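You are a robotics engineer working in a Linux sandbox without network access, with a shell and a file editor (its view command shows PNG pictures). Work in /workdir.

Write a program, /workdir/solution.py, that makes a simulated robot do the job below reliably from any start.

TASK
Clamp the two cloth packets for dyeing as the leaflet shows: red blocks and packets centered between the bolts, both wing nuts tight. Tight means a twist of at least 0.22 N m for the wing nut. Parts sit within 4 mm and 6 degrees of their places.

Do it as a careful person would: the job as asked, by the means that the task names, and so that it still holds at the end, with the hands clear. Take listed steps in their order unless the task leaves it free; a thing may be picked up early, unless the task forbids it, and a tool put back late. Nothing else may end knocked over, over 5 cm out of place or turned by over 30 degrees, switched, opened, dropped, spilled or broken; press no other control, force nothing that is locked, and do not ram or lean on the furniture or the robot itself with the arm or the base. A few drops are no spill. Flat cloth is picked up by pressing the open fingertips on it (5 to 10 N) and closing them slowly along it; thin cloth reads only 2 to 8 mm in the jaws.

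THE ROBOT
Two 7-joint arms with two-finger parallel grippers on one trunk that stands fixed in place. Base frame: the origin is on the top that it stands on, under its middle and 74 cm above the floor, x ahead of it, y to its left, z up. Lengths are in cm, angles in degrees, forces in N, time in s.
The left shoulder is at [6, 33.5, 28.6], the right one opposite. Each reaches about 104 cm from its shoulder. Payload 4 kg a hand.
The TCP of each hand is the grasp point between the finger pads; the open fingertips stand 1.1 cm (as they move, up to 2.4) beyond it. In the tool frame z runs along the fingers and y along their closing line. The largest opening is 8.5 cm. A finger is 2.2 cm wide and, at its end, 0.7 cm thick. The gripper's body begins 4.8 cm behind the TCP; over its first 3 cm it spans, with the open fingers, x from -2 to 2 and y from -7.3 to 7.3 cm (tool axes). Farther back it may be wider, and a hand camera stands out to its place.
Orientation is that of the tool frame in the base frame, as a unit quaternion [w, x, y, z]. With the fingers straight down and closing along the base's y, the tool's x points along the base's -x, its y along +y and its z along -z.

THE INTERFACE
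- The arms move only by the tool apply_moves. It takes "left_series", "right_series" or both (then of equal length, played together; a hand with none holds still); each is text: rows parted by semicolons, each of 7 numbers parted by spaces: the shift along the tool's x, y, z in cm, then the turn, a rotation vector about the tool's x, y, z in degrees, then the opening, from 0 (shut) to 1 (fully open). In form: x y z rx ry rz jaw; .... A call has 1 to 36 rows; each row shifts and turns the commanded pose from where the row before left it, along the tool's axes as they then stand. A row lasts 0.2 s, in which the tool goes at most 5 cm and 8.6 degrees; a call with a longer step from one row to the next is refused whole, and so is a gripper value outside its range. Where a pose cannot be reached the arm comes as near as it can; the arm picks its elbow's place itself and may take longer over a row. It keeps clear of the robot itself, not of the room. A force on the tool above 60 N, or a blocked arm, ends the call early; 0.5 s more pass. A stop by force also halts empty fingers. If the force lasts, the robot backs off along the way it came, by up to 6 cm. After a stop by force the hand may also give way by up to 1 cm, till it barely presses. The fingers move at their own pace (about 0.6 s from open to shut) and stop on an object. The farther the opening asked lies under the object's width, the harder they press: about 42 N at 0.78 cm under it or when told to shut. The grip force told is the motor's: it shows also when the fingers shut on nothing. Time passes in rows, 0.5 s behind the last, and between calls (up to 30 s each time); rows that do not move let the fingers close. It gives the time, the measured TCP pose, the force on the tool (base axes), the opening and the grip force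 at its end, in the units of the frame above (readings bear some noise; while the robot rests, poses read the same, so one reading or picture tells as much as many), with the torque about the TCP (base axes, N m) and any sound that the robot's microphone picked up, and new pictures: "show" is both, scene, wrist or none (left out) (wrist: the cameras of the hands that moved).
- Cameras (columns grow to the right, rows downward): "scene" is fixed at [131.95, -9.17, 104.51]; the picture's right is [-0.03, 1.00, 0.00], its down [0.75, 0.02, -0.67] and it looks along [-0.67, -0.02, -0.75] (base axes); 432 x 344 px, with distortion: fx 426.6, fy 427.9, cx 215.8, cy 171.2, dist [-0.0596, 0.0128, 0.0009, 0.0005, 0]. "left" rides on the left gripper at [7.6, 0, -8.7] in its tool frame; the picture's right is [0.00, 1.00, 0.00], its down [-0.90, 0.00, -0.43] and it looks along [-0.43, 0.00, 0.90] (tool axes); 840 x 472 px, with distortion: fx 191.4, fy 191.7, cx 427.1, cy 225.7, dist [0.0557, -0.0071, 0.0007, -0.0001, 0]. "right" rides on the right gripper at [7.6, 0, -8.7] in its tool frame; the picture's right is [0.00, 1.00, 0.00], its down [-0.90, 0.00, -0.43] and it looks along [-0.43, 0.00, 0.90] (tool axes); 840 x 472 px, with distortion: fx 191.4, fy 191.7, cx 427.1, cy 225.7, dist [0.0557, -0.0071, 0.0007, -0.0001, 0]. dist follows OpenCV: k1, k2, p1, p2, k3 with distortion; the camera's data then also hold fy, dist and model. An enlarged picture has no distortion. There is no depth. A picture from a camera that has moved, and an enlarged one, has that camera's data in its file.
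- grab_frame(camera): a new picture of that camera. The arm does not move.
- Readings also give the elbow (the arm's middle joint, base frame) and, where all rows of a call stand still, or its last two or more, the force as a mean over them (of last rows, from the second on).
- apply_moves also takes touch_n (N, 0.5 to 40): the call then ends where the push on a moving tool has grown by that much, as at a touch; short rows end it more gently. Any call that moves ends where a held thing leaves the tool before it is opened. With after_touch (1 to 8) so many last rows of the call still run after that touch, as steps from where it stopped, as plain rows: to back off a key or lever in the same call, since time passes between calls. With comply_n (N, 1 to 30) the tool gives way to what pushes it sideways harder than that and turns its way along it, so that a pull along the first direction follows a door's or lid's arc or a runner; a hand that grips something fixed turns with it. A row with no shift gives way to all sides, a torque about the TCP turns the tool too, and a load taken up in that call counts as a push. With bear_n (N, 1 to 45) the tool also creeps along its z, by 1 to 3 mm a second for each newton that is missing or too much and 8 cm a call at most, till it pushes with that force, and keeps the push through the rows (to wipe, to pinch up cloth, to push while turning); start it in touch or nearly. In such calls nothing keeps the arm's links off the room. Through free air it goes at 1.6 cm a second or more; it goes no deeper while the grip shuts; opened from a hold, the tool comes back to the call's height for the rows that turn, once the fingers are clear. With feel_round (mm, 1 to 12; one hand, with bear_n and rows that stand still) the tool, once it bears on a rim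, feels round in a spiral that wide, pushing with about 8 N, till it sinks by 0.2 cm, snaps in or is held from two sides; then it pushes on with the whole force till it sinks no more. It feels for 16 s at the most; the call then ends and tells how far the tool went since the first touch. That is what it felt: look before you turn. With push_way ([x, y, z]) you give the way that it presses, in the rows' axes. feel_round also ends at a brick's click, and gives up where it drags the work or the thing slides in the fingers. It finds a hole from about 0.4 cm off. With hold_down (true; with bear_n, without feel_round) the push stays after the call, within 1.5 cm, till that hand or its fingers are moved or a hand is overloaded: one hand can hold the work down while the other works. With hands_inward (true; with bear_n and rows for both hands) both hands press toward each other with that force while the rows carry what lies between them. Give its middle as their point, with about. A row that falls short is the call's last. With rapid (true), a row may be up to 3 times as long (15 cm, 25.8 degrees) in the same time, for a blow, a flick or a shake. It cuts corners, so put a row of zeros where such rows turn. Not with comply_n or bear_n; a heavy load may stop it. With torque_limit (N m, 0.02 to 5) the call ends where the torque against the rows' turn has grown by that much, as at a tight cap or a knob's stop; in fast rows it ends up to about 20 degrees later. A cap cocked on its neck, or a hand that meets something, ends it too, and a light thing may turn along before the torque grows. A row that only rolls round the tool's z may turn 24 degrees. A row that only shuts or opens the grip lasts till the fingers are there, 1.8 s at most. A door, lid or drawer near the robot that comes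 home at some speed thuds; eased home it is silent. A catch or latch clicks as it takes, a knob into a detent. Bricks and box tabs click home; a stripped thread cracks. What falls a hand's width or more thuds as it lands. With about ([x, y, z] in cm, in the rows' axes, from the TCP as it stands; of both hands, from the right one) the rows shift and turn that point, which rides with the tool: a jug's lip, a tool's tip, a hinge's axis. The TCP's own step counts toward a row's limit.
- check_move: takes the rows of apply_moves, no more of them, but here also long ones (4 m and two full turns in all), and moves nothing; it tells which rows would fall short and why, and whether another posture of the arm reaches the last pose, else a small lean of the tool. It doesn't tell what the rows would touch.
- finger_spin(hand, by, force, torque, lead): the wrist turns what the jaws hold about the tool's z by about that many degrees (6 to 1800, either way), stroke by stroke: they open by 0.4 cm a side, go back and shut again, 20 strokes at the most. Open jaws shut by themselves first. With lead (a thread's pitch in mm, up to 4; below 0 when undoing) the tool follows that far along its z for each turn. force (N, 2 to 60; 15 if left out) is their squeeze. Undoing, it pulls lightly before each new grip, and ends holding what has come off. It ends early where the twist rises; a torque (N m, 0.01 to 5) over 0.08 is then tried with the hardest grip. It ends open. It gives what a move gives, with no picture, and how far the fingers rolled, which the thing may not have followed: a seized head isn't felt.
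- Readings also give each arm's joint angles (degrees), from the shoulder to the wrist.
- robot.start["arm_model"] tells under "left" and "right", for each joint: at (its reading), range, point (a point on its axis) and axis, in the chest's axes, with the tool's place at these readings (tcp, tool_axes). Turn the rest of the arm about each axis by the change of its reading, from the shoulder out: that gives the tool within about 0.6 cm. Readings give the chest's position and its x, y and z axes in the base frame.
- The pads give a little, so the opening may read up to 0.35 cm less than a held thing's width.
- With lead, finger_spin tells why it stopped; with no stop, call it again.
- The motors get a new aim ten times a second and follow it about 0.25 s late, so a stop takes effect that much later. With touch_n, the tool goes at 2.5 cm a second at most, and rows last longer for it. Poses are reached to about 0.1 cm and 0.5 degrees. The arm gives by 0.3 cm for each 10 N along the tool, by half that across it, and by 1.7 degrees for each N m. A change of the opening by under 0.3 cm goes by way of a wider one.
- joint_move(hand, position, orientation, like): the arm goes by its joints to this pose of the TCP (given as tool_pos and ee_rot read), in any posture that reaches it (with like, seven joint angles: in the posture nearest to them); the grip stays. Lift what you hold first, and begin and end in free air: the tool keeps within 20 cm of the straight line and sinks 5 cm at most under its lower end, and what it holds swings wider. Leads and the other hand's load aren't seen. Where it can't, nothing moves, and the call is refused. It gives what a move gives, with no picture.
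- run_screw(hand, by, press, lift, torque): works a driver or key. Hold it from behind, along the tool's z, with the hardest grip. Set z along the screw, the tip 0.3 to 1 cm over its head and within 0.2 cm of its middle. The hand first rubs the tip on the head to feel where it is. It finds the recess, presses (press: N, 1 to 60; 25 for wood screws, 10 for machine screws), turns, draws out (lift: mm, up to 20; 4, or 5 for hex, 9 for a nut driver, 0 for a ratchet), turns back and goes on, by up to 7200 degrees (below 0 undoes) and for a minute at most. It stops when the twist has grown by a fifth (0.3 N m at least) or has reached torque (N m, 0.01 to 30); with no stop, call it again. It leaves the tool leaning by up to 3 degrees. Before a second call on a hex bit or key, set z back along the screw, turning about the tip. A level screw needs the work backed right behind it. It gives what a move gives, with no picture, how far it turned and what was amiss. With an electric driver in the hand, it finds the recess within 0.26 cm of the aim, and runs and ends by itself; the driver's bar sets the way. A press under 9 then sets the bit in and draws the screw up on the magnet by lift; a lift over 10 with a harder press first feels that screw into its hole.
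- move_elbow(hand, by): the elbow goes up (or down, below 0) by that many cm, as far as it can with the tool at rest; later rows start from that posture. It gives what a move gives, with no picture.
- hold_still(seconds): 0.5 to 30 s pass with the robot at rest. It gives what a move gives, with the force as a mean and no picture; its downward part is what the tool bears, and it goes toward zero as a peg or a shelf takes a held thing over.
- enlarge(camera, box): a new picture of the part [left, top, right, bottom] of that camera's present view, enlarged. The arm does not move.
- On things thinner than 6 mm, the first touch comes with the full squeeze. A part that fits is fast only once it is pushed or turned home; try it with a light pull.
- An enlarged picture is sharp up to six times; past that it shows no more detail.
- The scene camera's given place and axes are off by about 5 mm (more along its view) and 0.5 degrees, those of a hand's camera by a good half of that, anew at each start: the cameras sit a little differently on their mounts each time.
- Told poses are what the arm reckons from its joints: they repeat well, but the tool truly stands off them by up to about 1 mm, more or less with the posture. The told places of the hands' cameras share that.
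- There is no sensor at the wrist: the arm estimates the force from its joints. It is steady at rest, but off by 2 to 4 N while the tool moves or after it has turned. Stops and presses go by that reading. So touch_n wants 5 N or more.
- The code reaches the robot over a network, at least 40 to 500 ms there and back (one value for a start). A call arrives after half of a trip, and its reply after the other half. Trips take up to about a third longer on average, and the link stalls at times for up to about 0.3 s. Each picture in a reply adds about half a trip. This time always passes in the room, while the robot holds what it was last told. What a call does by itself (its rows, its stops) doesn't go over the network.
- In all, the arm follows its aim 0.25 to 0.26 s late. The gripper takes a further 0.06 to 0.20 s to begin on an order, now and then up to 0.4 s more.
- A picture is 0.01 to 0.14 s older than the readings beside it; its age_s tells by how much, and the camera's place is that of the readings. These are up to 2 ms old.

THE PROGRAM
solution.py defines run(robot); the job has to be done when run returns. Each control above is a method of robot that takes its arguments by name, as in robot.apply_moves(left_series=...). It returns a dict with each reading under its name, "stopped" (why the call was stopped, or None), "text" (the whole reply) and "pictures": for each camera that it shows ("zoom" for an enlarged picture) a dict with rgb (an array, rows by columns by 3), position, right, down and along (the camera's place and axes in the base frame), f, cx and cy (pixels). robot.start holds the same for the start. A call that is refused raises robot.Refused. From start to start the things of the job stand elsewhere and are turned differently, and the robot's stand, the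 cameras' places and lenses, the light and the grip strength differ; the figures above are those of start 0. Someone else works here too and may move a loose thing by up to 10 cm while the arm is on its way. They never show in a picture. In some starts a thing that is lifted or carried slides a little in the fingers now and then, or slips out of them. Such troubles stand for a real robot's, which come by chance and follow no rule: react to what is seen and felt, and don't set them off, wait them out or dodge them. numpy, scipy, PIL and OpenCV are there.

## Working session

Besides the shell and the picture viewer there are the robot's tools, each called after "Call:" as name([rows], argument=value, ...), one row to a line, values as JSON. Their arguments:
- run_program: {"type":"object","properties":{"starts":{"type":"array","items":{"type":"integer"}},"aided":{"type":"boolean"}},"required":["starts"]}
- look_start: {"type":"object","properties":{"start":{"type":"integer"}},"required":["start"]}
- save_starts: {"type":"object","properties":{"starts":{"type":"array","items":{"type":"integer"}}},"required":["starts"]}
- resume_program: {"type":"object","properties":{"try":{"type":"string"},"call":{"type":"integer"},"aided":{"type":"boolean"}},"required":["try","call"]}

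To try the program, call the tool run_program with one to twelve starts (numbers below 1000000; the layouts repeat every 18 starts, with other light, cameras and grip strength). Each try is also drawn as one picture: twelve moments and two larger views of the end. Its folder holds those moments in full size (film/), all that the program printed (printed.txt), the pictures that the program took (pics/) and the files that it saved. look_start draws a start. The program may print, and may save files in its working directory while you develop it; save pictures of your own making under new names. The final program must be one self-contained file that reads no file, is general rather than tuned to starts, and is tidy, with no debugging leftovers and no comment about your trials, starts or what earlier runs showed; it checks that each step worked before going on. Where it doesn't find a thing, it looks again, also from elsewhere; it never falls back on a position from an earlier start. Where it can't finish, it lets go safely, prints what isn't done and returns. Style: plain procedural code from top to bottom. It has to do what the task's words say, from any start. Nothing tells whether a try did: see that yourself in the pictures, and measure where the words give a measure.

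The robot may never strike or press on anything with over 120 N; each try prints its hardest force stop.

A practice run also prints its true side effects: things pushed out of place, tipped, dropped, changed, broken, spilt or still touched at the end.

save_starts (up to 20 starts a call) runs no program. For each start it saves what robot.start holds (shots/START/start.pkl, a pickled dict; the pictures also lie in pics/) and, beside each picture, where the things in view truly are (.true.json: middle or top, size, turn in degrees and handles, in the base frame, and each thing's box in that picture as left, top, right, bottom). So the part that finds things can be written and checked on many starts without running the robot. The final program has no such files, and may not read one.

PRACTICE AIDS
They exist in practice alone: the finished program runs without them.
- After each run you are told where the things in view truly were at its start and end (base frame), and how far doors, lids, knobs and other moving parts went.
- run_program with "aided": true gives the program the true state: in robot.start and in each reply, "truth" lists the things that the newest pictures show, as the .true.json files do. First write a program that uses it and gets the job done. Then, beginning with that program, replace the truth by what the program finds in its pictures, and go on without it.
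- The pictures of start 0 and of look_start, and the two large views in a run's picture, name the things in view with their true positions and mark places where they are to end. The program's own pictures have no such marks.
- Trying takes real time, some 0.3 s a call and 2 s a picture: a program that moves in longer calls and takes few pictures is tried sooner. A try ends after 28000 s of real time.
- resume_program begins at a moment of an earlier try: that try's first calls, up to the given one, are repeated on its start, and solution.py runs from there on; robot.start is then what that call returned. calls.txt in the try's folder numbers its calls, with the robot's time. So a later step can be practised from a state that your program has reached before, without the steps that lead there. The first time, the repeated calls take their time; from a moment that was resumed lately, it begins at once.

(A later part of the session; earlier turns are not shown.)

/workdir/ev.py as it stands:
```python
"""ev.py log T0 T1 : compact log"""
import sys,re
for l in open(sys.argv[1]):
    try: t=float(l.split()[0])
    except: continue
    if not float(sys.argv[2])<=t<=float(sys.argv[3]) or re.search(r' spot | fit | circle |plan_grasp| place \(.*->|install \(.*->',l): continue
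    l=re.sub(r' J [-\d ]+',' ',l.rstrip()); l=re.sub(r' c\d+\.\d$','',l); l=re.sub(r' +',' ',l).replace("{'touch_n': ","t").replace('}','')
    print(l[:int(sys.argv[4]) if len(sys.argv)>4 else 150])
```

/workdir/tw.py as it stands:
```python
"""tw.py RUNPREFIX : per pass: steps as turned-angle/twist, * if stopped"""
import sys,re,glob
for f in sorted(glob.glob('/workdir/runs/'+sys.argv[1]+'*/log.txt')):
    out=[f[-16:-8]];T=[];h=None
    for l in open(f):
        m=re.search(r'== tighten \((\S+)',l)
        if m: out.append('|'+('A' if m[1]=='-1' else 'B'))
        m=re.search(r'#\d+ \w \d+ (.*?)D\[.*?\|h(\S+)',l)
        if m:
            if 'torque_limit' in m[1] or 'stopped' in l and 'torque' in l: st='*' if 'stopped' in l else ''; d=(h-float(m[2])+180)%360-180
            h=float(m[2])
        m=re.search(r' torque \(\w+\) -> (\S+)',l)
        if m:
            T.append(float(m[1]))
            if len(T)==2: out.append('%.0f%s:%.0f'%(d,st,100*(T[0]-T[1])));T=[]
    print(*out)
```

```bash
cd /workdir; python3 tw.py 027; grep -n '####\|== \|!!\|Error' runs/027_start388/log.txt | cut -c1-70 | head -30; python3 ev.py runs/027_start388/log.txt 300 410 300 | grep 'truth\|reach_nut' | grep -o '^ *[0-9.]*\|ng nut([^)]*)\|p base([^)]*)\|{1: .*' | tr '\n' ' ' | cut -c1-1200
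```

```text
start388 |A 15:6 35:-2 10:1 |B 15:-1 35:0 35:-3 35:-1 |A 15:3 35:0 35:-2 35:9 |B 15:4 34:22 19:33 19:40 19:78 |A 10*:20 15*:18 19:86
3: 305.0 == run_down (1)
63: 405.2 == let_go ()
96: 435.6 #### fallen 218
97: 435.6 == install (nut 11.70 -1)
116: 449.4 == place (left nut 11.70 -1)
143: 474.9 == run_down (-1)
199: 572.4 == tighten (-1 60)
241: 619.3 == let_go ()
247: 623.2 == tighten (1 120)
291: 685.6 == let_go ()
297: 688.9 == tighten (-1 120)
344: 754.4 == let_go ()
350: 757.8 == tighten (1 120)
406: 831.5 == let_go ()
412: 834.8 == tighten (-1 120)
460: 885.1 == let_go ()
 303.0 ng nut(51.7 3.2 12.6 y43.0 t0) ng nut(63.5 23.0 2.2 y110.0 t0) p base(51.7 -4.8 6.4 y90.0 t0)  314.9 {1: 11.56  319.7 ng nut(51.7 3.2 12.5 y-84.0 t0)  324.2 ng nut(51.7 3.2 12.5 y-86.0 t0)  327.2 ng nut(51.8 3.2 12.5 y95.0 t0)  331.8 ng nut(51.8 3.2 12.5 y93.0 t0)  334.6 ng nut(51.8 3.2 12.4 y-85.0 t0)  339.1 ng nut(51.8 3.2 12.4 y-87.0 t0)  341.9 ng nut(51.8 3.2 12.4 y95.0 t0)  346.5 ng nut(51.8 3.2 12.4 y94.0 t0)  349.5 ng nut(51.8 3.2 12.3 y-85.0 t0)  354.1 ng nut(51.8 3.2 12.3 y-86.0 t0)  357.0 ng nut(51.8 3.2 12.2 y95.0 t0)  362.0 ng nut(51.8 3.2 12.2 y94.0 t0)  364.9 ng nut(51.8 3.2 12.2 y-85.0 t0)  369.5 ng nut(51.8 3.2 12.2 y-86.0 t0)  372.6 ng nut(51.8 3.2 12.1 y96.0 t0)  377.2 ng nut(51.8 3.2 12.1 y94.0 t0)  380.1 ng nut(51.8 3.2 12.0 y-84.0 t0) p base(51.8 -4.8 6.4 y90.0 t0)  384.6 ng nut(51.8 3.2 12.0 y-86.0 t0)  387.5 ng nut(51.8 3.2 12.0 y96.0 t0)  392.4 ng nut(51.8 3.2 12.0 y94.0 t0)  393.6 ng nut(51.8 3.2 12.0 y74.0 t0)  405.2 {1: np.float64(10.940000000000001) 
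```

```bash
cd /workdir; ls; ls runs | tail -30; wc -l src/*; cat build.sh; cat src/a_base.py
```

```text
__pycache__
build.sh
c11.npy
dev
e.py
ed.py
ev.py
fin.py
lst.py
lst2.py
mkexp.py
mont.py
nl.py
nz.py
pics
rp.py
runs
shots
solution.py
src
start0
t.py
t1.py
t10.py
t11.py
t12.py
t2.py
t3.py
t4.py
t5.py
t6.py
t7.py
t8.py
t9.py
tl.py
tw.py
view
021_start3
021_start6
022_start3
023_start3
024_start3
025_start360
025_start364
025_start365
025_start367
025_start368
025_start369
025_start370
025_start371
025_start372
025_start374
025_start376
025_start377
026_start380
026_start381
026_start382
026_start383
026_start385
026_start386
026_start387
026_start388
026_start390
026_start391
026_start393
026_start394
027_start388
   280 src/a_base.py
   296 src/b_vision.py
   723 src/c_task.py
    76 src/hooks.py
  1299 src/main.py
  2674 total
#!/bin/bash
cd /workdir; cat src/a_base.py src/b_vision.py src/c_task.py > src/main.py
if [ "$1" = dev ]; then cat src/main.py src/hooks.py $2 > solution.py; else cp src/main.py solution.py; fi
python3 -m py_compile solution.py && python3 -m pyflakes src/main.py 2>/dev/null; wc -l solution.py
"""Clamps two cloth packets for dyeing, in the order that the leaflet shows.

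Lengths are in cm, angles in degrees. A pose is a 4 x 4 matrix in the robot's base frame. A part's
frame lies in the middle of its underside, with x along its length. A step that goes wrong raises
RuntimeError; the hand then lets go, looks for the part anew and tries again.
"""
import itertools

import cv2
import numpy as np
from scipy.ndimage import gaussian_filter1d
from scipy.optimize import least_squares
from scipy.spatial.transform import Rotation

# The kit: colour, length, width and height of each part (of a wing nut: its hub).
KIT = {
    'base': ('wood', 22.0, 9.0, 2.2),
    'block': ('red', 4.55, 4.55, 1.3),
    'white packet': ('white', 10.2, 5.15, 1.6),
    'yellow packet': ('yellow', 10.2, 5.15, 1.6),
    'bar': ('wood', 20.4, 4.0, 1.6),
    'washer': ('white', 2.4, 2.4, 0.2),
    'nut': ('yellow', 1.54, 1.54, 1.1),
    'fallen nut': ('yellow', 2.05, 3.85, 1.5),
}
ROUND = ('block', 'washer', 'nut')
MAT_HALF = np.array([43.0, 16.5])
MAT_TOP, STICK_TOP, BASE_TOP, BAR_TOP, BOLT_TOP = 1.1, 1.9, 3.3, 10.7, 11.8
BOLT_X, BOLT_END_RADIUS, RING_RADIUS = 8.0, 0.31, 2.4
HOLE_RADIUS = {'bar': 0.48, 'washer': 0.44, 'nut': 0.425}
WING = [(0.6, 0.3), (1.7, 0.6), (1.97, 1.75), (1.75, 2.05), (1.15, 2.05), (0.6, 1.15)]
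FLAT_ANGLE = 22.5       # from a nut's wings to the nearest flat of its hub
PITCH = 0.125
TIPPING = 68            # how far the hand leans to stand a fallen nut up
NUT_OPENING = 5.4       # lets the fingers pass round the wings
NUT_AJAR = 2.3          # leaves the hub free but still catches the wings
TWIST = 0.42            # N m that a nut must bear, with a margin over what is asked
TWIST_LIMIT = 0.9       # N m at which the turning stops at once

# The leaflet's steps: the part, the height that it rests at, and its bolt (0: between the bolts).
STEPS = [('block', 3.3, 0), ('white packet', 4.6, 0), ('yellow packet', 6.2, 0), ('block', 7.8, 0),
         ('bar', 9.1, 0), ('washer', BAR_TOP, 1), ('washer', BAR_TOP, -1), ('nut', 11.7, 1), ('nut', 11.7, -1)]
UNDER_BAR = STEPS[3]
NUT_STARTED, NUT_LOW = 11.56, 10.94     # a nut's height once the thread has taken it, and over its washer

# Tones as log(red / green) and log(green / blue), counted from the tone of the mat.
TONES = {'mat': (0.02, 0.01), 'white': (0.24, 0.25), 'wood': (0.43, 0.50), 'yellow': (0.35, 0.85),
         'red': (1.05, 0.41)}

HANDS = ('left', 'right')
ARM_REACH, WRIST_TO_TCP, FULL_OPENING = 73.0, 31.0, 8.5
CAMERA_X, CAMERA_Z = 7.6, -8.7
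CRUISE, HIGH = 18.0, 33.0
EASY_POSTURE = [0, 25, 0, 85, 0, 70, 0]
FINGERS_DOWN = np.diag([1.0, -1.0, -1.0, 1.0])

state = {}


# ---------------------------------------------------------------- geometry

def wrap(angle, period=360):
    return (angle + period / 2) % period - period / 2


def shift(x=0.0, y=0.0, z=0.0, rx=0.0, ry=0.0, rz=0.0):
    """The pose made of a shift and a rotation vector."""
    pose = np.eye(4)
    pose[:3, :3] = Rotation.from_rotvec([rx, ry, rz], degrees=True).as_matrix()
    pose[:3, 3] = x, y, z
    return pose


def numbers(pose):
    """The shift and the rotation vector of a pose."""
    return np.r_[pose[:3, 3], Rotation.from_matrix(pose[:3, :3]).as_rotvec(degrees=True)]


def between(first, second):
    """The second pose in the frame of the first."""
    return np.linalg.inv(first) @ second


def transform(pose, points):
    return np.asarray(points) @ pose[:3, :3].T + pose[:3, 3]


def heading(pose):
    return np.degrees(np.arctan2(pose[1, 0], pose[0, 0]))


def tilt(pose):
    return np.degrees(np.arccos(min(1.0, abs(pose[2, 2]))))


def apart(first, second):
    """The distance of two poses over the table."""
    return np.linalg.norm(first[:2, 3] - second[:2, 3])


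def bearing(first, second):
    """The direction from one pose to another."""
    x, y, _ = second[:3, 3] - first[:3, 3]
    return np.degrees(np.arctan2(y, x))


def upright(point, angle=0.0):
    return shift(*point, rz=angle)


def at_height(pose, z):
    return shift(z=z - pose[2, 3]) @ pose


def on_base(x, z):
    """The pose on the long axis of the clamp's base, x from its middle, at height z."""
    return at_height(state['base'] @ shift(x), z)


def off_mat(points):
    """How far the points lie outside the mat; below 0 on it."""
    return (abs(transform(np.linalg.inv(state['mat']), points)[..., :2]) - MAT_HALF).max(axis=-1)


# ---------------------------------------------------------------- arms

def call(name, **arguments):
    reply = getattr(state['robot'], name)(**arguments)
    state['now'].update(reply)
    return reply


def tool(hand):
    """The measured pose of the TCP."""
    w, x, y, z = state['now'][hand + '_ee_rot']
    return shift(*state['now'][hand + '_tool_pos'], *Rotation.from_quat([x, y, z, w]).as_rotvec(degrees=True))


def opening(hand):
    return state['now'][hand + '_grip_width']


def tip_depth(width):
    """How far the fingertips stand beyond the TCP at this opening."""
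    return np.sqrt(5.7 ** 2 - (width / 2 - 0.55) ** 2) - 3.28


def outward(hand, pose):
    """The direction from the hand's shoulder to the pose."""
    return bearing(upright(state['shoulder'][hand]), pose)


def swing(hand, pose):
    """How far the camera's side of the hand is turned from outward; the wrist ends near 180."""
    return wrap(heading(pose) - outward(hand, pose))


def spare_reach(hand, pose):
    """How much farther out over the table the arm could bring this tool pose."""
    wrist = pose[:3, 3] - WRIST_TO_TCP * pose[:3, 2] - state['shoulder'][hand]
    return np.sqrt(max(0.0, ARM_REACH ** 2 - wrist[2] ** 2)) - np.linalg.norm(wrist[:2])


def within_reach(hand, pose):
    """The tool pose, drawn toward the shoulder as far as the arm needs it."""
    wrist = pose[:2, 3] - WRIST_TO_TCP * pose[:2, 2] - state['shoulder'][hand][:2]
    return shift(*wrist / np.linalg.norm(wrist) * min(0.0, spare_reach(hand, pose))) @ pose


def play(hand, course, **options):
    """Runs the hand through (pose, opening) pairs, a row each. Returns why it stopped, or None."""
    for first in range(0, len(course), 36):
        aim, rows = state['aim'][hand], []
        for pose, width in course[first:first + 36]:
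            row = np.round(numbers(between(aim, pose)), 2)
            aim = aim @ shift(*row)
            rows.append(' '.join('%.2f' % value for value in row) + ' %.3f' % min(1.0, width / FULL_OPENING))
            state['jaw'][hand] = width
        stopped = call('apply_moves', **{hand + '_series': ';'.join(rows)}, **options)['stopped']
        miss = numbers(between(aim, tool(hand)))
        if np.linalg.norm(miss[3:]) > 2:
            aim = tool(hand)
        elif stopped or 'bear_n' in options or np.linalg.norm(miss[:3]) > 0.4:
            aim = aim @ shift(*miss[:3])
        state['aim'][hand] = aim
        if stopped:
            return stopped
    return None


def line(hand, start, goal, stride):
    """Poses from start to goal, a row apart, on the way round that the wrist allows."""
    joint = state['wrist_way'][hand] * state['now'][hand + '_joint angles'][6]
    begin = swing(hand, start)
    if start is state['aim'][hand]:
        begin = joint + wrap(begin - joint)
    turn = swing(hand, goal) - begin + wrap(outward(hand, goal) - outward(hand, start))
    lean = numbers(between(shift(rz=turn) @ start, goal))[3:]
    way = goal[:3, 3] - start[:3, 3]
    count = int(max(np.linalg.norm(way) / stride, (abs(turn) + np.linalg.norm(lean)) / 8.3)) + 1
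    poses = []
    for share in np.arange(1, count + 1) / count:
        pose = shift(rz=turn * share) @ start @ shift(0, 0, 0, *lean * share)
        pose[:3, 3] = start[:3, 3] + way * share
        poses.append(pose)
    return poses


def move(hand, *goals, width=None, stride=4.5):
    """Moves through free air by way of these poses, with a pause at each corner."""
    start, poses = state['aim'][hand], []
    for goal in goals:
        if np.abs(numbers(between(start, goal))).max() > 0.01 or goal is goals[-1]:
            poses += poses[-1:] + line(hand, start, goal, stride)
            start = goal
    stopped = play(hand, [(pose, state['jaw'][hand] if width is None else width) for pose in poses])
    if stopped:
        raise RuntimeError('a move was stopped: ' + stopped)


def set_opening(hand, width):
    play(hand, [(state['aim'][hand], width)] * 2)


def settle(hand, goal, tolerance):
    """Nudges the hand, ever more gently, till it measures right over the goal."""
    for gain in 0.8, 0.7, 0.5, 0.5, 0.4, 0.4, 0.3:
        error = goal[:3, 3] - tool(hand)[:3, 3]
        turn = wrap(heading(goal) - heading(tool(hand)))
        if np.hypot(np.linalg.norm(error[:2]), 0.07 * turn) < tolerance:
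            return
        aim = state['aim'][hand]
        nudged = shift(rz=gain * turn) @ aim
        nudged[:3, 3] = aim[:3, 3] + gain * error
        move(hand, nudged)
    if apart(goal, tool(hand)) > 0.3:
        raise RuntimeError('the arm does not reach its place')


def lower(hand, depth, force, stride=0.1):
    """Goes straight down by depth (below 0: up), or till the hand meets this force."""
    aim = state['aim'][hand]
    poses = [shift(z=-z) @ aim for z in np.linspace(0, depth, int(abs(depth) / stride) + 2)[1:]]
    return play(hand, [(pose, state['jaw'][hand]) for pose in poses], touch_n=force)


def way_up(hand, z):
    """The pose over the hand, at height z or higher."""
    aim = state['aim'][hand]
    return within_reach(hand, at_height(aim, max(z, aim[2, 3])))


def wound_up(hand, limit):
    """Whether the shoulder and the upper arm have turned far against each other."""
    joints = state['now'][hand + '_joint angles']
    return max(abs(joints[0]), abs(joints[2])) > limit


def park(hand):
    """Takes the hand up and out to its own side, high enough to pass over the leaflet."""
    x, y, _ = state['shoulder'][hand]
    rest = upright([x + 43, y + np.sign(y) * 12, HIGH], np.sign(y) * 15) @ FINGERS_DOWN
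    move(hand, way_up(hand, CRUISE), way_up(hand, HIGH), rest)
    if wound_up(hand, 60):
        turn = np.roll(Rotation.from_matrix(rest[:3, :3]).as_quat(), 1)
        call('joint_move', hand=hand, position=rest[:3, 3].tolist(), orientation=turn.tolist(), like=EASY_POSTURE)
        state['aim'][hand] = tool(hand)
    state['working'].discard(hand)


def travel(hand, goal, width=None):
    """Goes up, across and down to the goal, once the other hand is out of the way."""
    for other in state['working'] - {hand}:
        park(other)
    if wound_up(hand, 120) and not state['held']:
        park(hand)
    state['working'].add(hand)
    start = way_up(hand, CRUISE)
    across = within_reach(hand, at_height(goal, max(start[2, 3], goal[2, 3])))
    move(hand, start, across, within_reach(hand, goal), width=width, stride=3.5 if state['held'] else 4.5)
```

```bash
cd /workdir; cat src/b_vision.py
```

```text
# ---------------------------------------------------------------- pictures

def as_view(picture, camera):
    """A picture with the corrected pose of its camera and a mask for each tone."""
    view = dict(picture, told=np.eye(4))
    view['told'][:3] = np.column_stack([picture[key] for key in ('right', 'down', 'along', 'position')])
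    if camera in HANDS:
        view['told'][:3, 3] = transform(tool(camera), [CAMERA_X, 0, CAMERA_Z])
    view['pose'] = view['told'] @ state['mount'].get(camera, np.eye(4))
    view['rgb'] = np.asarray(picture['rgb'], np.float32)
    logs = np.log(cv2.GaussianBlur(view['rgb'], (0, 0), 0.8) + 4)
    tone = np.dstack([logs[..., 0] - logs[..., 1], logs[..., 1] - logs[..., 2], logs.mean(axis=2)])
    blue = (tone[..., 0] < -0.05) & (tone[..., 1] < -0.08) & (tone[..., 2] > 3.5)
    if blue.mean() > 0.05 or (camera not in state['mat_tone'] and blue.any()):
        state['mat_tone'][camera] = np.median(tone[blue], axis=0)
    tone -= state['mat_tone'].get(camera, (-0.15, -0.2, 4.8))
    nearest = np.argmin([np.hypot(tone[..., 0] - a, tone[..., 1] - b) for a, b in TONES.values()], axis=0)
    for index, name in enumerate(TONES):
        darkest = {'white': -0.2, 'wood': -0.7, 'red': -1.4}.get(name, -1.0)
        view[name] = np.float32((nearest == index) & (tone[..., 2] > darkest))
    return view


def project(view, points):
    """The pixels that show these points; far outside the picture for what lies out of sight."""
    local = transform(np.linalg.inv(view['pose']), points)
    x, y = np.moveaxis(local[..., :2] / np.maximum(local[..., 2:], 1e-3), -1, 0)
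    k1, k2, p1, p2, k3 = view.get('dist', np.zeros(5))
    r2 = np.minimum(x * x + y * y, 7.0)
    gain = 1 + r2 * (k1 + r2 * (k2 + r2 * k3))
    x, y = x * gain + 2 * p1 * x * y + p2 * (r2 + 2 * x * x), y * gain + 2 * p2 * x * y + p1 * (r2 + 2 * y * y)
    pixels = np.stack([view['cx'] + view['f'] * x, view['cy'] + view.get('fy', view['f']) * y], axis=-1)
    return np.clip(pixels, -1e4, 1e4)


def sample(image, pixels):
    return cv2.remap(image, np.float32(pixels), None, cv2.INTER_LINEAR)


def grid(pose, half, cell):
    """The points of a square in the pose's x-y plane; rows run along y, columns along x."""
    ticks = np.arange(-round(half / cell), round(half / cell) + 1) * cell
    x, y = np.meshgrid(ticks, ticks)
    return transform(pose, np.dstack([x, y, np.zeros_like(x)]))


def box(pose, half_x, half_y, low=0.0, high=0.0):
    return transform(pose, list(itertools.product((-half_x, half_x), (-half_y, half_y), (low, high))))


def look(camera):
    return as_view(call('grab_frame', camera=camera)['pictures'][camera], camera)


def look_at(hand, points):
    """An enlarged picture of these points from the hand's camera."""
    lens = dict(state['lens'][hand], pose=tool(hand) @ state['lens'][hand]['in_tool'] @ state['mount'][hand])
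    size = np.array(lens['rgb'].shape[1::-1], float)
    pixels = np.clip(project(lens, points), 0, size)
    half = size / 2 * np.clip((np.ptp(pixels, axis=0) / size).max(), 1 / 6, 1)
    middle = np.clip((pixels.min(axis=0) + pixels.max(axis=0)) / 2, half, size - half)
    frame = [int(value) for value in np.r_[middle - half, middle + half]]
    return as_view(call('enlarge', camera=hand, box=frame)['pictures']['zoom'], hand)


# ---------------------------------------------------------------- fitting shapes to pictures

def circle(radius, z=0.0, x=0.0):
    angles = np.linspace(0, 2 * np.pi, 48, endpoint=False)
    return np.column_stack([x + radius * np.cos(angles), radius * np.sin(angles), np.full(48, z)])


def bodies(kind):
    """The convex pieces of a part, each as its corners."""
    _, length, width, height = KIT[kind]
    if kind not in ROUND:
        return [box(np.eye(4), length / 2, width / 2, 0, height)]
    pieces = [np.vstack([circle(width / 2), circle(width / 2, height - (0.07 if kind == 'nut' else 0))])]
    if kind == 'nut':
        pieces += [np.array([(side * x, y, z) for x, z in WING for y in (-0.19, 0.19)]) for side in (-1, 1)]
    return pieces


def holes(kind):
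    """The upper rims of a part's holes."""
    places = (-BOLT_X, BOLT_X) if kind == 'bar' else (0,)
    return [circle(HOLE_RADIUS[kind], KIT[kind][3], x) for x in places] if kind in HOLE_RADIUS else []


def outline(view, pose, pieces, rims):
    """Points on the pieces' joint silhouette and on the rims, and their normals in the picture."""
    hulls = []
    for corners in pieces + rims:
        pixels = np.float32(project(view, transform(pose, corners)))
        order = cv2.convexHull(pixels, returnPoints=False)[:, 0]
        hulls.append((corners[order], pixels[order]))
    points, normals = [], []
    for index, (corners, pixels) in enumerate(hulls):
        sides = np.roll(pixels, -1, axis=0) - pixels
        lengths = np.linalg.norm(sides, axis=1) + 1e-6
        count = 80 if index == 0 else 36
        along = np.interp((np.arange(count) + 0.5) / count * lengths.sum(), np.r_[0, np.cumsum(lengths)],
                          np.arange(len(lengths) + 1))
        for side, share in zip(along.astype(int), along % 1):
            pixel = tuple(float(value) for value in pixels[side] + share * sides[side])
            others = [hull for other, (_, hull) in enumerate(hulls[:len(pieces)]) if other != index < len(pieces)]
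            if all(cv2.pointPolygonTest(hull, pixel, False) < 0 for hull in others):
                points.append(corners[side] + share * (corners[(side + 1) % len(corners)] - corners[side]))
                normals.append(np.array([sides[side, 1], -sides[side, 0]]) / lengths[side])
    return np.array(points), np.array(normals)


def fit(view, tone, pieces, rims, start, give, bands):
    """Fits a shape to the edges of a tone's mask, or to any edges if the tone is 'rgb'.

    give tells how freely each of the pose's six numbers may change; each of the bands is how far
    one round searches. Returns the pose and the share of the outline that lies on an edge.
    """
    change, give = np.zeros(6), np.array(give, float)
    for band in bands:
        pose = start @ shift(*change * give)
        points, normals = outline(view, pose, pieces, rims)
        scale = view['f'] / np.maximum(transform(between(view['pose'], pose), points)[:, 2], 1.0)
        pixels = project(view, transform(pose, points))
        offsets = np.linspace(-band, band, 41) * scale[:, None]
        lines = pixels[:, None] + normals[:, None] * offsets[..., None]
        slope = gaussian_filter1d(sample(view[tone], lines), 2, axis=1, order=1)
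        slope = np.linalg.norm(slope, axis=2) / 40 if tone == 'rgb' else -slope
        best = (slope * np.exp(-0.5 * np.linspace(-1, 1, 41) ** 2)).argmax(axis=1)
        rows = np.arange(len(points))
        inside = sample(np.ones_like(view['mat']), lines).min(axis=1) > 0.99
        seen = inside & (slope[rows, best] > 0.02) & (best > 1) & (best < 39)
        found = lines[rows, best]

        def misses(values):
            moved = project(view, transform(start @ shift(*values * give), points))
            return (((moved - found) * normals).sum(axis=1) / scale)[seen]

        change = least_squares(lambda values: np.r_[misses(values) / (band / 5), 0.5 * values], change,
                               loss='cauchy').x
    return start @ shift(*change * give), (np.abs(misses(change)) < band / 3).sum() / len(points)


def find_circle(view, near, radius, reach, bore=None):
    """The circle of this radius in the plane of the pose near, within reach of it, or None.

    With a bore, a second circle of that radius is sought along with it, about the same middle.
    """
    cell, radii = radius / 16, [radius] + [bore] * bool(bore)
    image = cv2.GaussianBlur(sample(view['rgb'], project(view, grid(near, reach + 1.3 * radius, cell))), (0, 0), 1.0)
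    gx, gy = cv2.Sobel(image, -1, 1, 0) / 8, cv2.Sobel(image, -1, 0, 1) / 8
    xx, xy, yy = (gx * gx).sum(axis=2), (gx * gy).sum(axis=2), (gy * gy).sum(axis=2)
    x, y = np.meshgrid(np.arange(-20.0, 21), np.arange(-20.0, 21))
    r2 = x * x + y * y + 1e-6
    rings = [np.exp(-0.5 * (np.sqrt(r2) - each / cell) ** 2) for each in radii]
    ring = np.mean([each / each.sum() for each in rings], axis=0) / r2
    votes = (cv2.filter2D((xx - yy) / (xx + yy + 12), -1, ring * (x * x - y * y))
             + cv2.filter2D(2 * xy / (xx + yy + 12), -1, ring * 2 * x * y))[20:-20, 20:-20]
    row, column = np.array(np.unravel_index(votes.argmax(), votes.shape)) - len(votes) // 2
    start = near @ shift(column * cell, row * cell)
    pose, share = fit(view, 'rgb', [], [circle(each) for each in radii], start, (radius, radius, 1, 0, 0, 0),
                      (0.25 * radius, 0.15 * radius))
    if votes.max() < 0.35 or share < 0.45:
        return None
    eye, middle = transform(np.linalg.inv(near), [view['pose'][:3, 3], pose[:3, 3]])
    return near @ shift(*eye + (middle - eye) * eye[2] / (eye[2] - middle[2]))


def footprint(kind, angle, cell):
    """On a grid round the part's middle, how far each cell lies outside the part."""
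    _, length, width, _ = KIT[kind]
    x, y, _ = np.moveaxis(grid(shift(rz=-angle), length / 2 + 4.5, cell), -1, 0)
    return np.hypot(x, y) - width / 2 if kind in ROUND else np.maximum(abs(x) - length / 2, abs(y) - width / 2)


def mean_under(image, mask):
    return cv2.filter2D(image, -1, np.float32(mask / mask.sum()), borderType=cv2.BORDER_CONSTANT)


def off_clamp(view):
    """A mask of the pixels in which the clamp, as far as it is built, does not show."""
    mask = np.ones_like(view['mat'])
    stack = box(state['base'], 10.4 if state['top'] > 10 else 5.4, 2.8, 0, state['top'] - MAT_TOP)
    for corners in box(state['base'], 11.2, 4.7, 0, 2.3), stack:
        cv2.fillConvexPoly(mask, cv2.convexHull(np.int32(project(view, corners))), 0)
    return mask


def spot(view, kind, near, half, loose=False):
    """Rough poses of a part that lies at the height of near and within half of it, the best first.

    A loose part is sought off the clamp, on the mat or close by it.
    """
    tone, length, width, height = KIT[kind]
    cell, gap, weight, least = (0.1, 0.5, 2.0, 0.3) if length < 3 else (0.25, 0.4, 1.0, 0.4 if kind == 'base' else 0.55)
    points = grid(upright(near[:3, 3] + [0, 0, height / 2]), half + length / 2 + 2, cell)
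    pixels = project(view, points)
    own, mat = sample(view[tone] * off_clamp(view) if loose else view[tone], pixels), sample(view['mat'], pixels)
    if loose:
        own *= off_mat(points) < (-0.3 if tone == 'white' else 9)
    angles = [0] if kind in ROUND else np.arange(0, 180, 5)
    scores = []
    for angle in angles:
        outside = footprint(kind, angle, cell)
        body = (outside < 0) & (outside > (-0.7 if kind == 'washer' else -width))
        rim = (outside > gap) & (outside < gap + 1.2)
        score = mean_under(own, body) - weight * mean_under(own, rim)
        if kind in ('base', 'bar') or (loose and tone == 'white'):
            score *= np.minimum(1, 3 * mean_under(mat, rim))
        scores.append(score)
    best, turn = np.max(scores, axis=0), np.argmax(scores, axis=0)
    best[np.abs(points - near[:3, 3])[..., :2].max(axis=2) > half] = 0
    poses = []
    while len(poses) < 8 and best.max() > least:
        index = np.unravel_index(best.argmax(), best.shape)
        poses.append(upright([*points[index][:2], near[2, 3]], angles[turn[index]]))
        best[np.linalg.norm(points - points[index], axis=2) < max(2.2, 0.7 * length)] = 0
    return poses


def long_axis(points):
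    """The direction in which these points spread the most."""
    (xx, xy), (_, yy) = np.cov(points[:, :2].T)
    return np.degrees(np.arctan2(2 * xy, xx - yy)) / 2


def wing_angle(view, nut):
    """The direction of a nut's wings in a picture from above, or None unless both show as thin blades."""
    level = upright(transform(nut, [0, 0, 1.8]))
    points = grid(level, 2.4, 0.04)
    offsets = (points - level[:3, 3])[..., :2]
    radius = np.linalg.norm(offsets, axis=2)
    wings = offsets[(sample(view['yellow'], project(view, points)) > 0.5) & (radius > 1.15) & (radius < 2.1)]
    if not 0.16 < len(wings) * 0.04 ** 2 < 1.25 or np.linalg.norm(wings.mean(axis=0)) > 0.9:
        return None
    return long_axis(wings)


def measure_fallen(view, rough):
    """The place between the wing tips of a nut that lies on its side, with x away from its hub, or None."""
    points = grid(rough @ shift(z=0.6), 4.0, 0.05)
    count, labels, sizes, _ = cv2.connectedComponentsWithStats(np.uint8(sample(view['yellow'], project(view, points)) > 0.5))
    patches = [points[labels == index] for index in range(1, count) if 4 < sizes[index, -1] * 0.05 ** 2 < 7]
    for patch in patches:
        middle = at_height(upright(patch.mean(axis=0), long_axis(patch) + 90), rough[2, 3])
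        x, y, _ = transform(np.linalg.inv(middle), patch).T
        if 3.4 < np.ptp(y) < 4.6 and abs(x[abs(y) < 0.5].mean()) > 0.25:
            return middle @ shift(0, (y.min() + y.max()) / 2, rz=180 * (x[abs(y) < 0.5].mean() > 0)) @ shift(0.6)
    return None


def measure(view, kind, rough, reach=0.9):
    """The exact pose of a part that lies flat near the rough pose, or None."""
    tone, _, width, height = KIT[kind]
    if kind == 'fallen nut':
        return measure_fallen(view, rough)
    if kind in ('washer', 'nut'):
        top = find_circle(view, rough @ shift(z=height), width / 2 if kind == 'washer' else HOLE_RADIUS[kind], reach)
        if top is None:
            return None
        pose = top @ shift(z=-height)
        angle = wing_angle(view, pose) if kind == 'nut' else 0
        return None if angle is None else upright(pose[:3, 3], angle)
    pose, share = fit(view, tone, bodies(kind), [], rough, (1, 1, 0, 0, 0, 10 * (kind not in ROUND)), (1.2, 0.6, 0.4))
    return pose if share > 0.4 else None


def measure_held(view, kind, pose):
    """The exact pose of a part that the fingers took at this pose, or None if it is far from it."""
    tone, _, width, height = KIT[kind]
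    if kind == 'washer':
        middle = pose @ shift(z=height)
        seen = find_circle(view, middle, width / 2, 1.0, HOLE_RADIUS[kind])
        if seen is None:
            return None
        # Its size tells the distance poorly. Where it shows is taken for a slide along the fingers.
        eye, point = between(middle, view['pose'])[:3, 3], between(middle, seen)[:3, 3]
        ray = point - eye
        return pose @ shift(*eye - ray * (eye[:2] @ ray[:2]) / (ray[:2] @ ray[:2]))
    if kind == 'nut':
        fits = [fit(view, tone, bodies(kind), [], pose @ shift(z=z), (0.02, 0.1, 0.3, 0, 0, 1), (0.3, 0.2, 0.12))
                for z in (0, -0.4, 0.4)]
        rough, _ = max(fits, key=lambda found: found[1])
        seen, share = fit(view, 'rgb', bodies(kind), holes(kind), rough, (0.1, 0.1, 0.3, 0, 0, 3), (0.15, 0.1, 0.07))
        return seen if share > 0.45 and apart(seen, pose) < 0.3 and abs(seen[2, 3] - pose[2, 3]) < 0.5 else None
    if kind == 'bar':
        hole = find_circle(view, pose @ shift(BOLT_X, 0, height), HOLE_RADIUS[kind], 2.0)
        if hole is None:
            return None
        seen, share = fit(view, 'rgb', bodies(kind), holes(kind), hole @ shift(-BOLT_X, 0, -height),
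                          (0.3, 0.1, 0.3, 0, 5, 1), (0.5, 0.3, 0.15))
    else:
        seen, share = fit(view, tone, bodies(kind), [], pose, (1, 0.1, 0.1, 0, 3, 1), (1.2, 0.6, 0.4))
    return seen if share > 0.4 and abs(between(pose, seen)[1, 3]) < 0.3 else None
```

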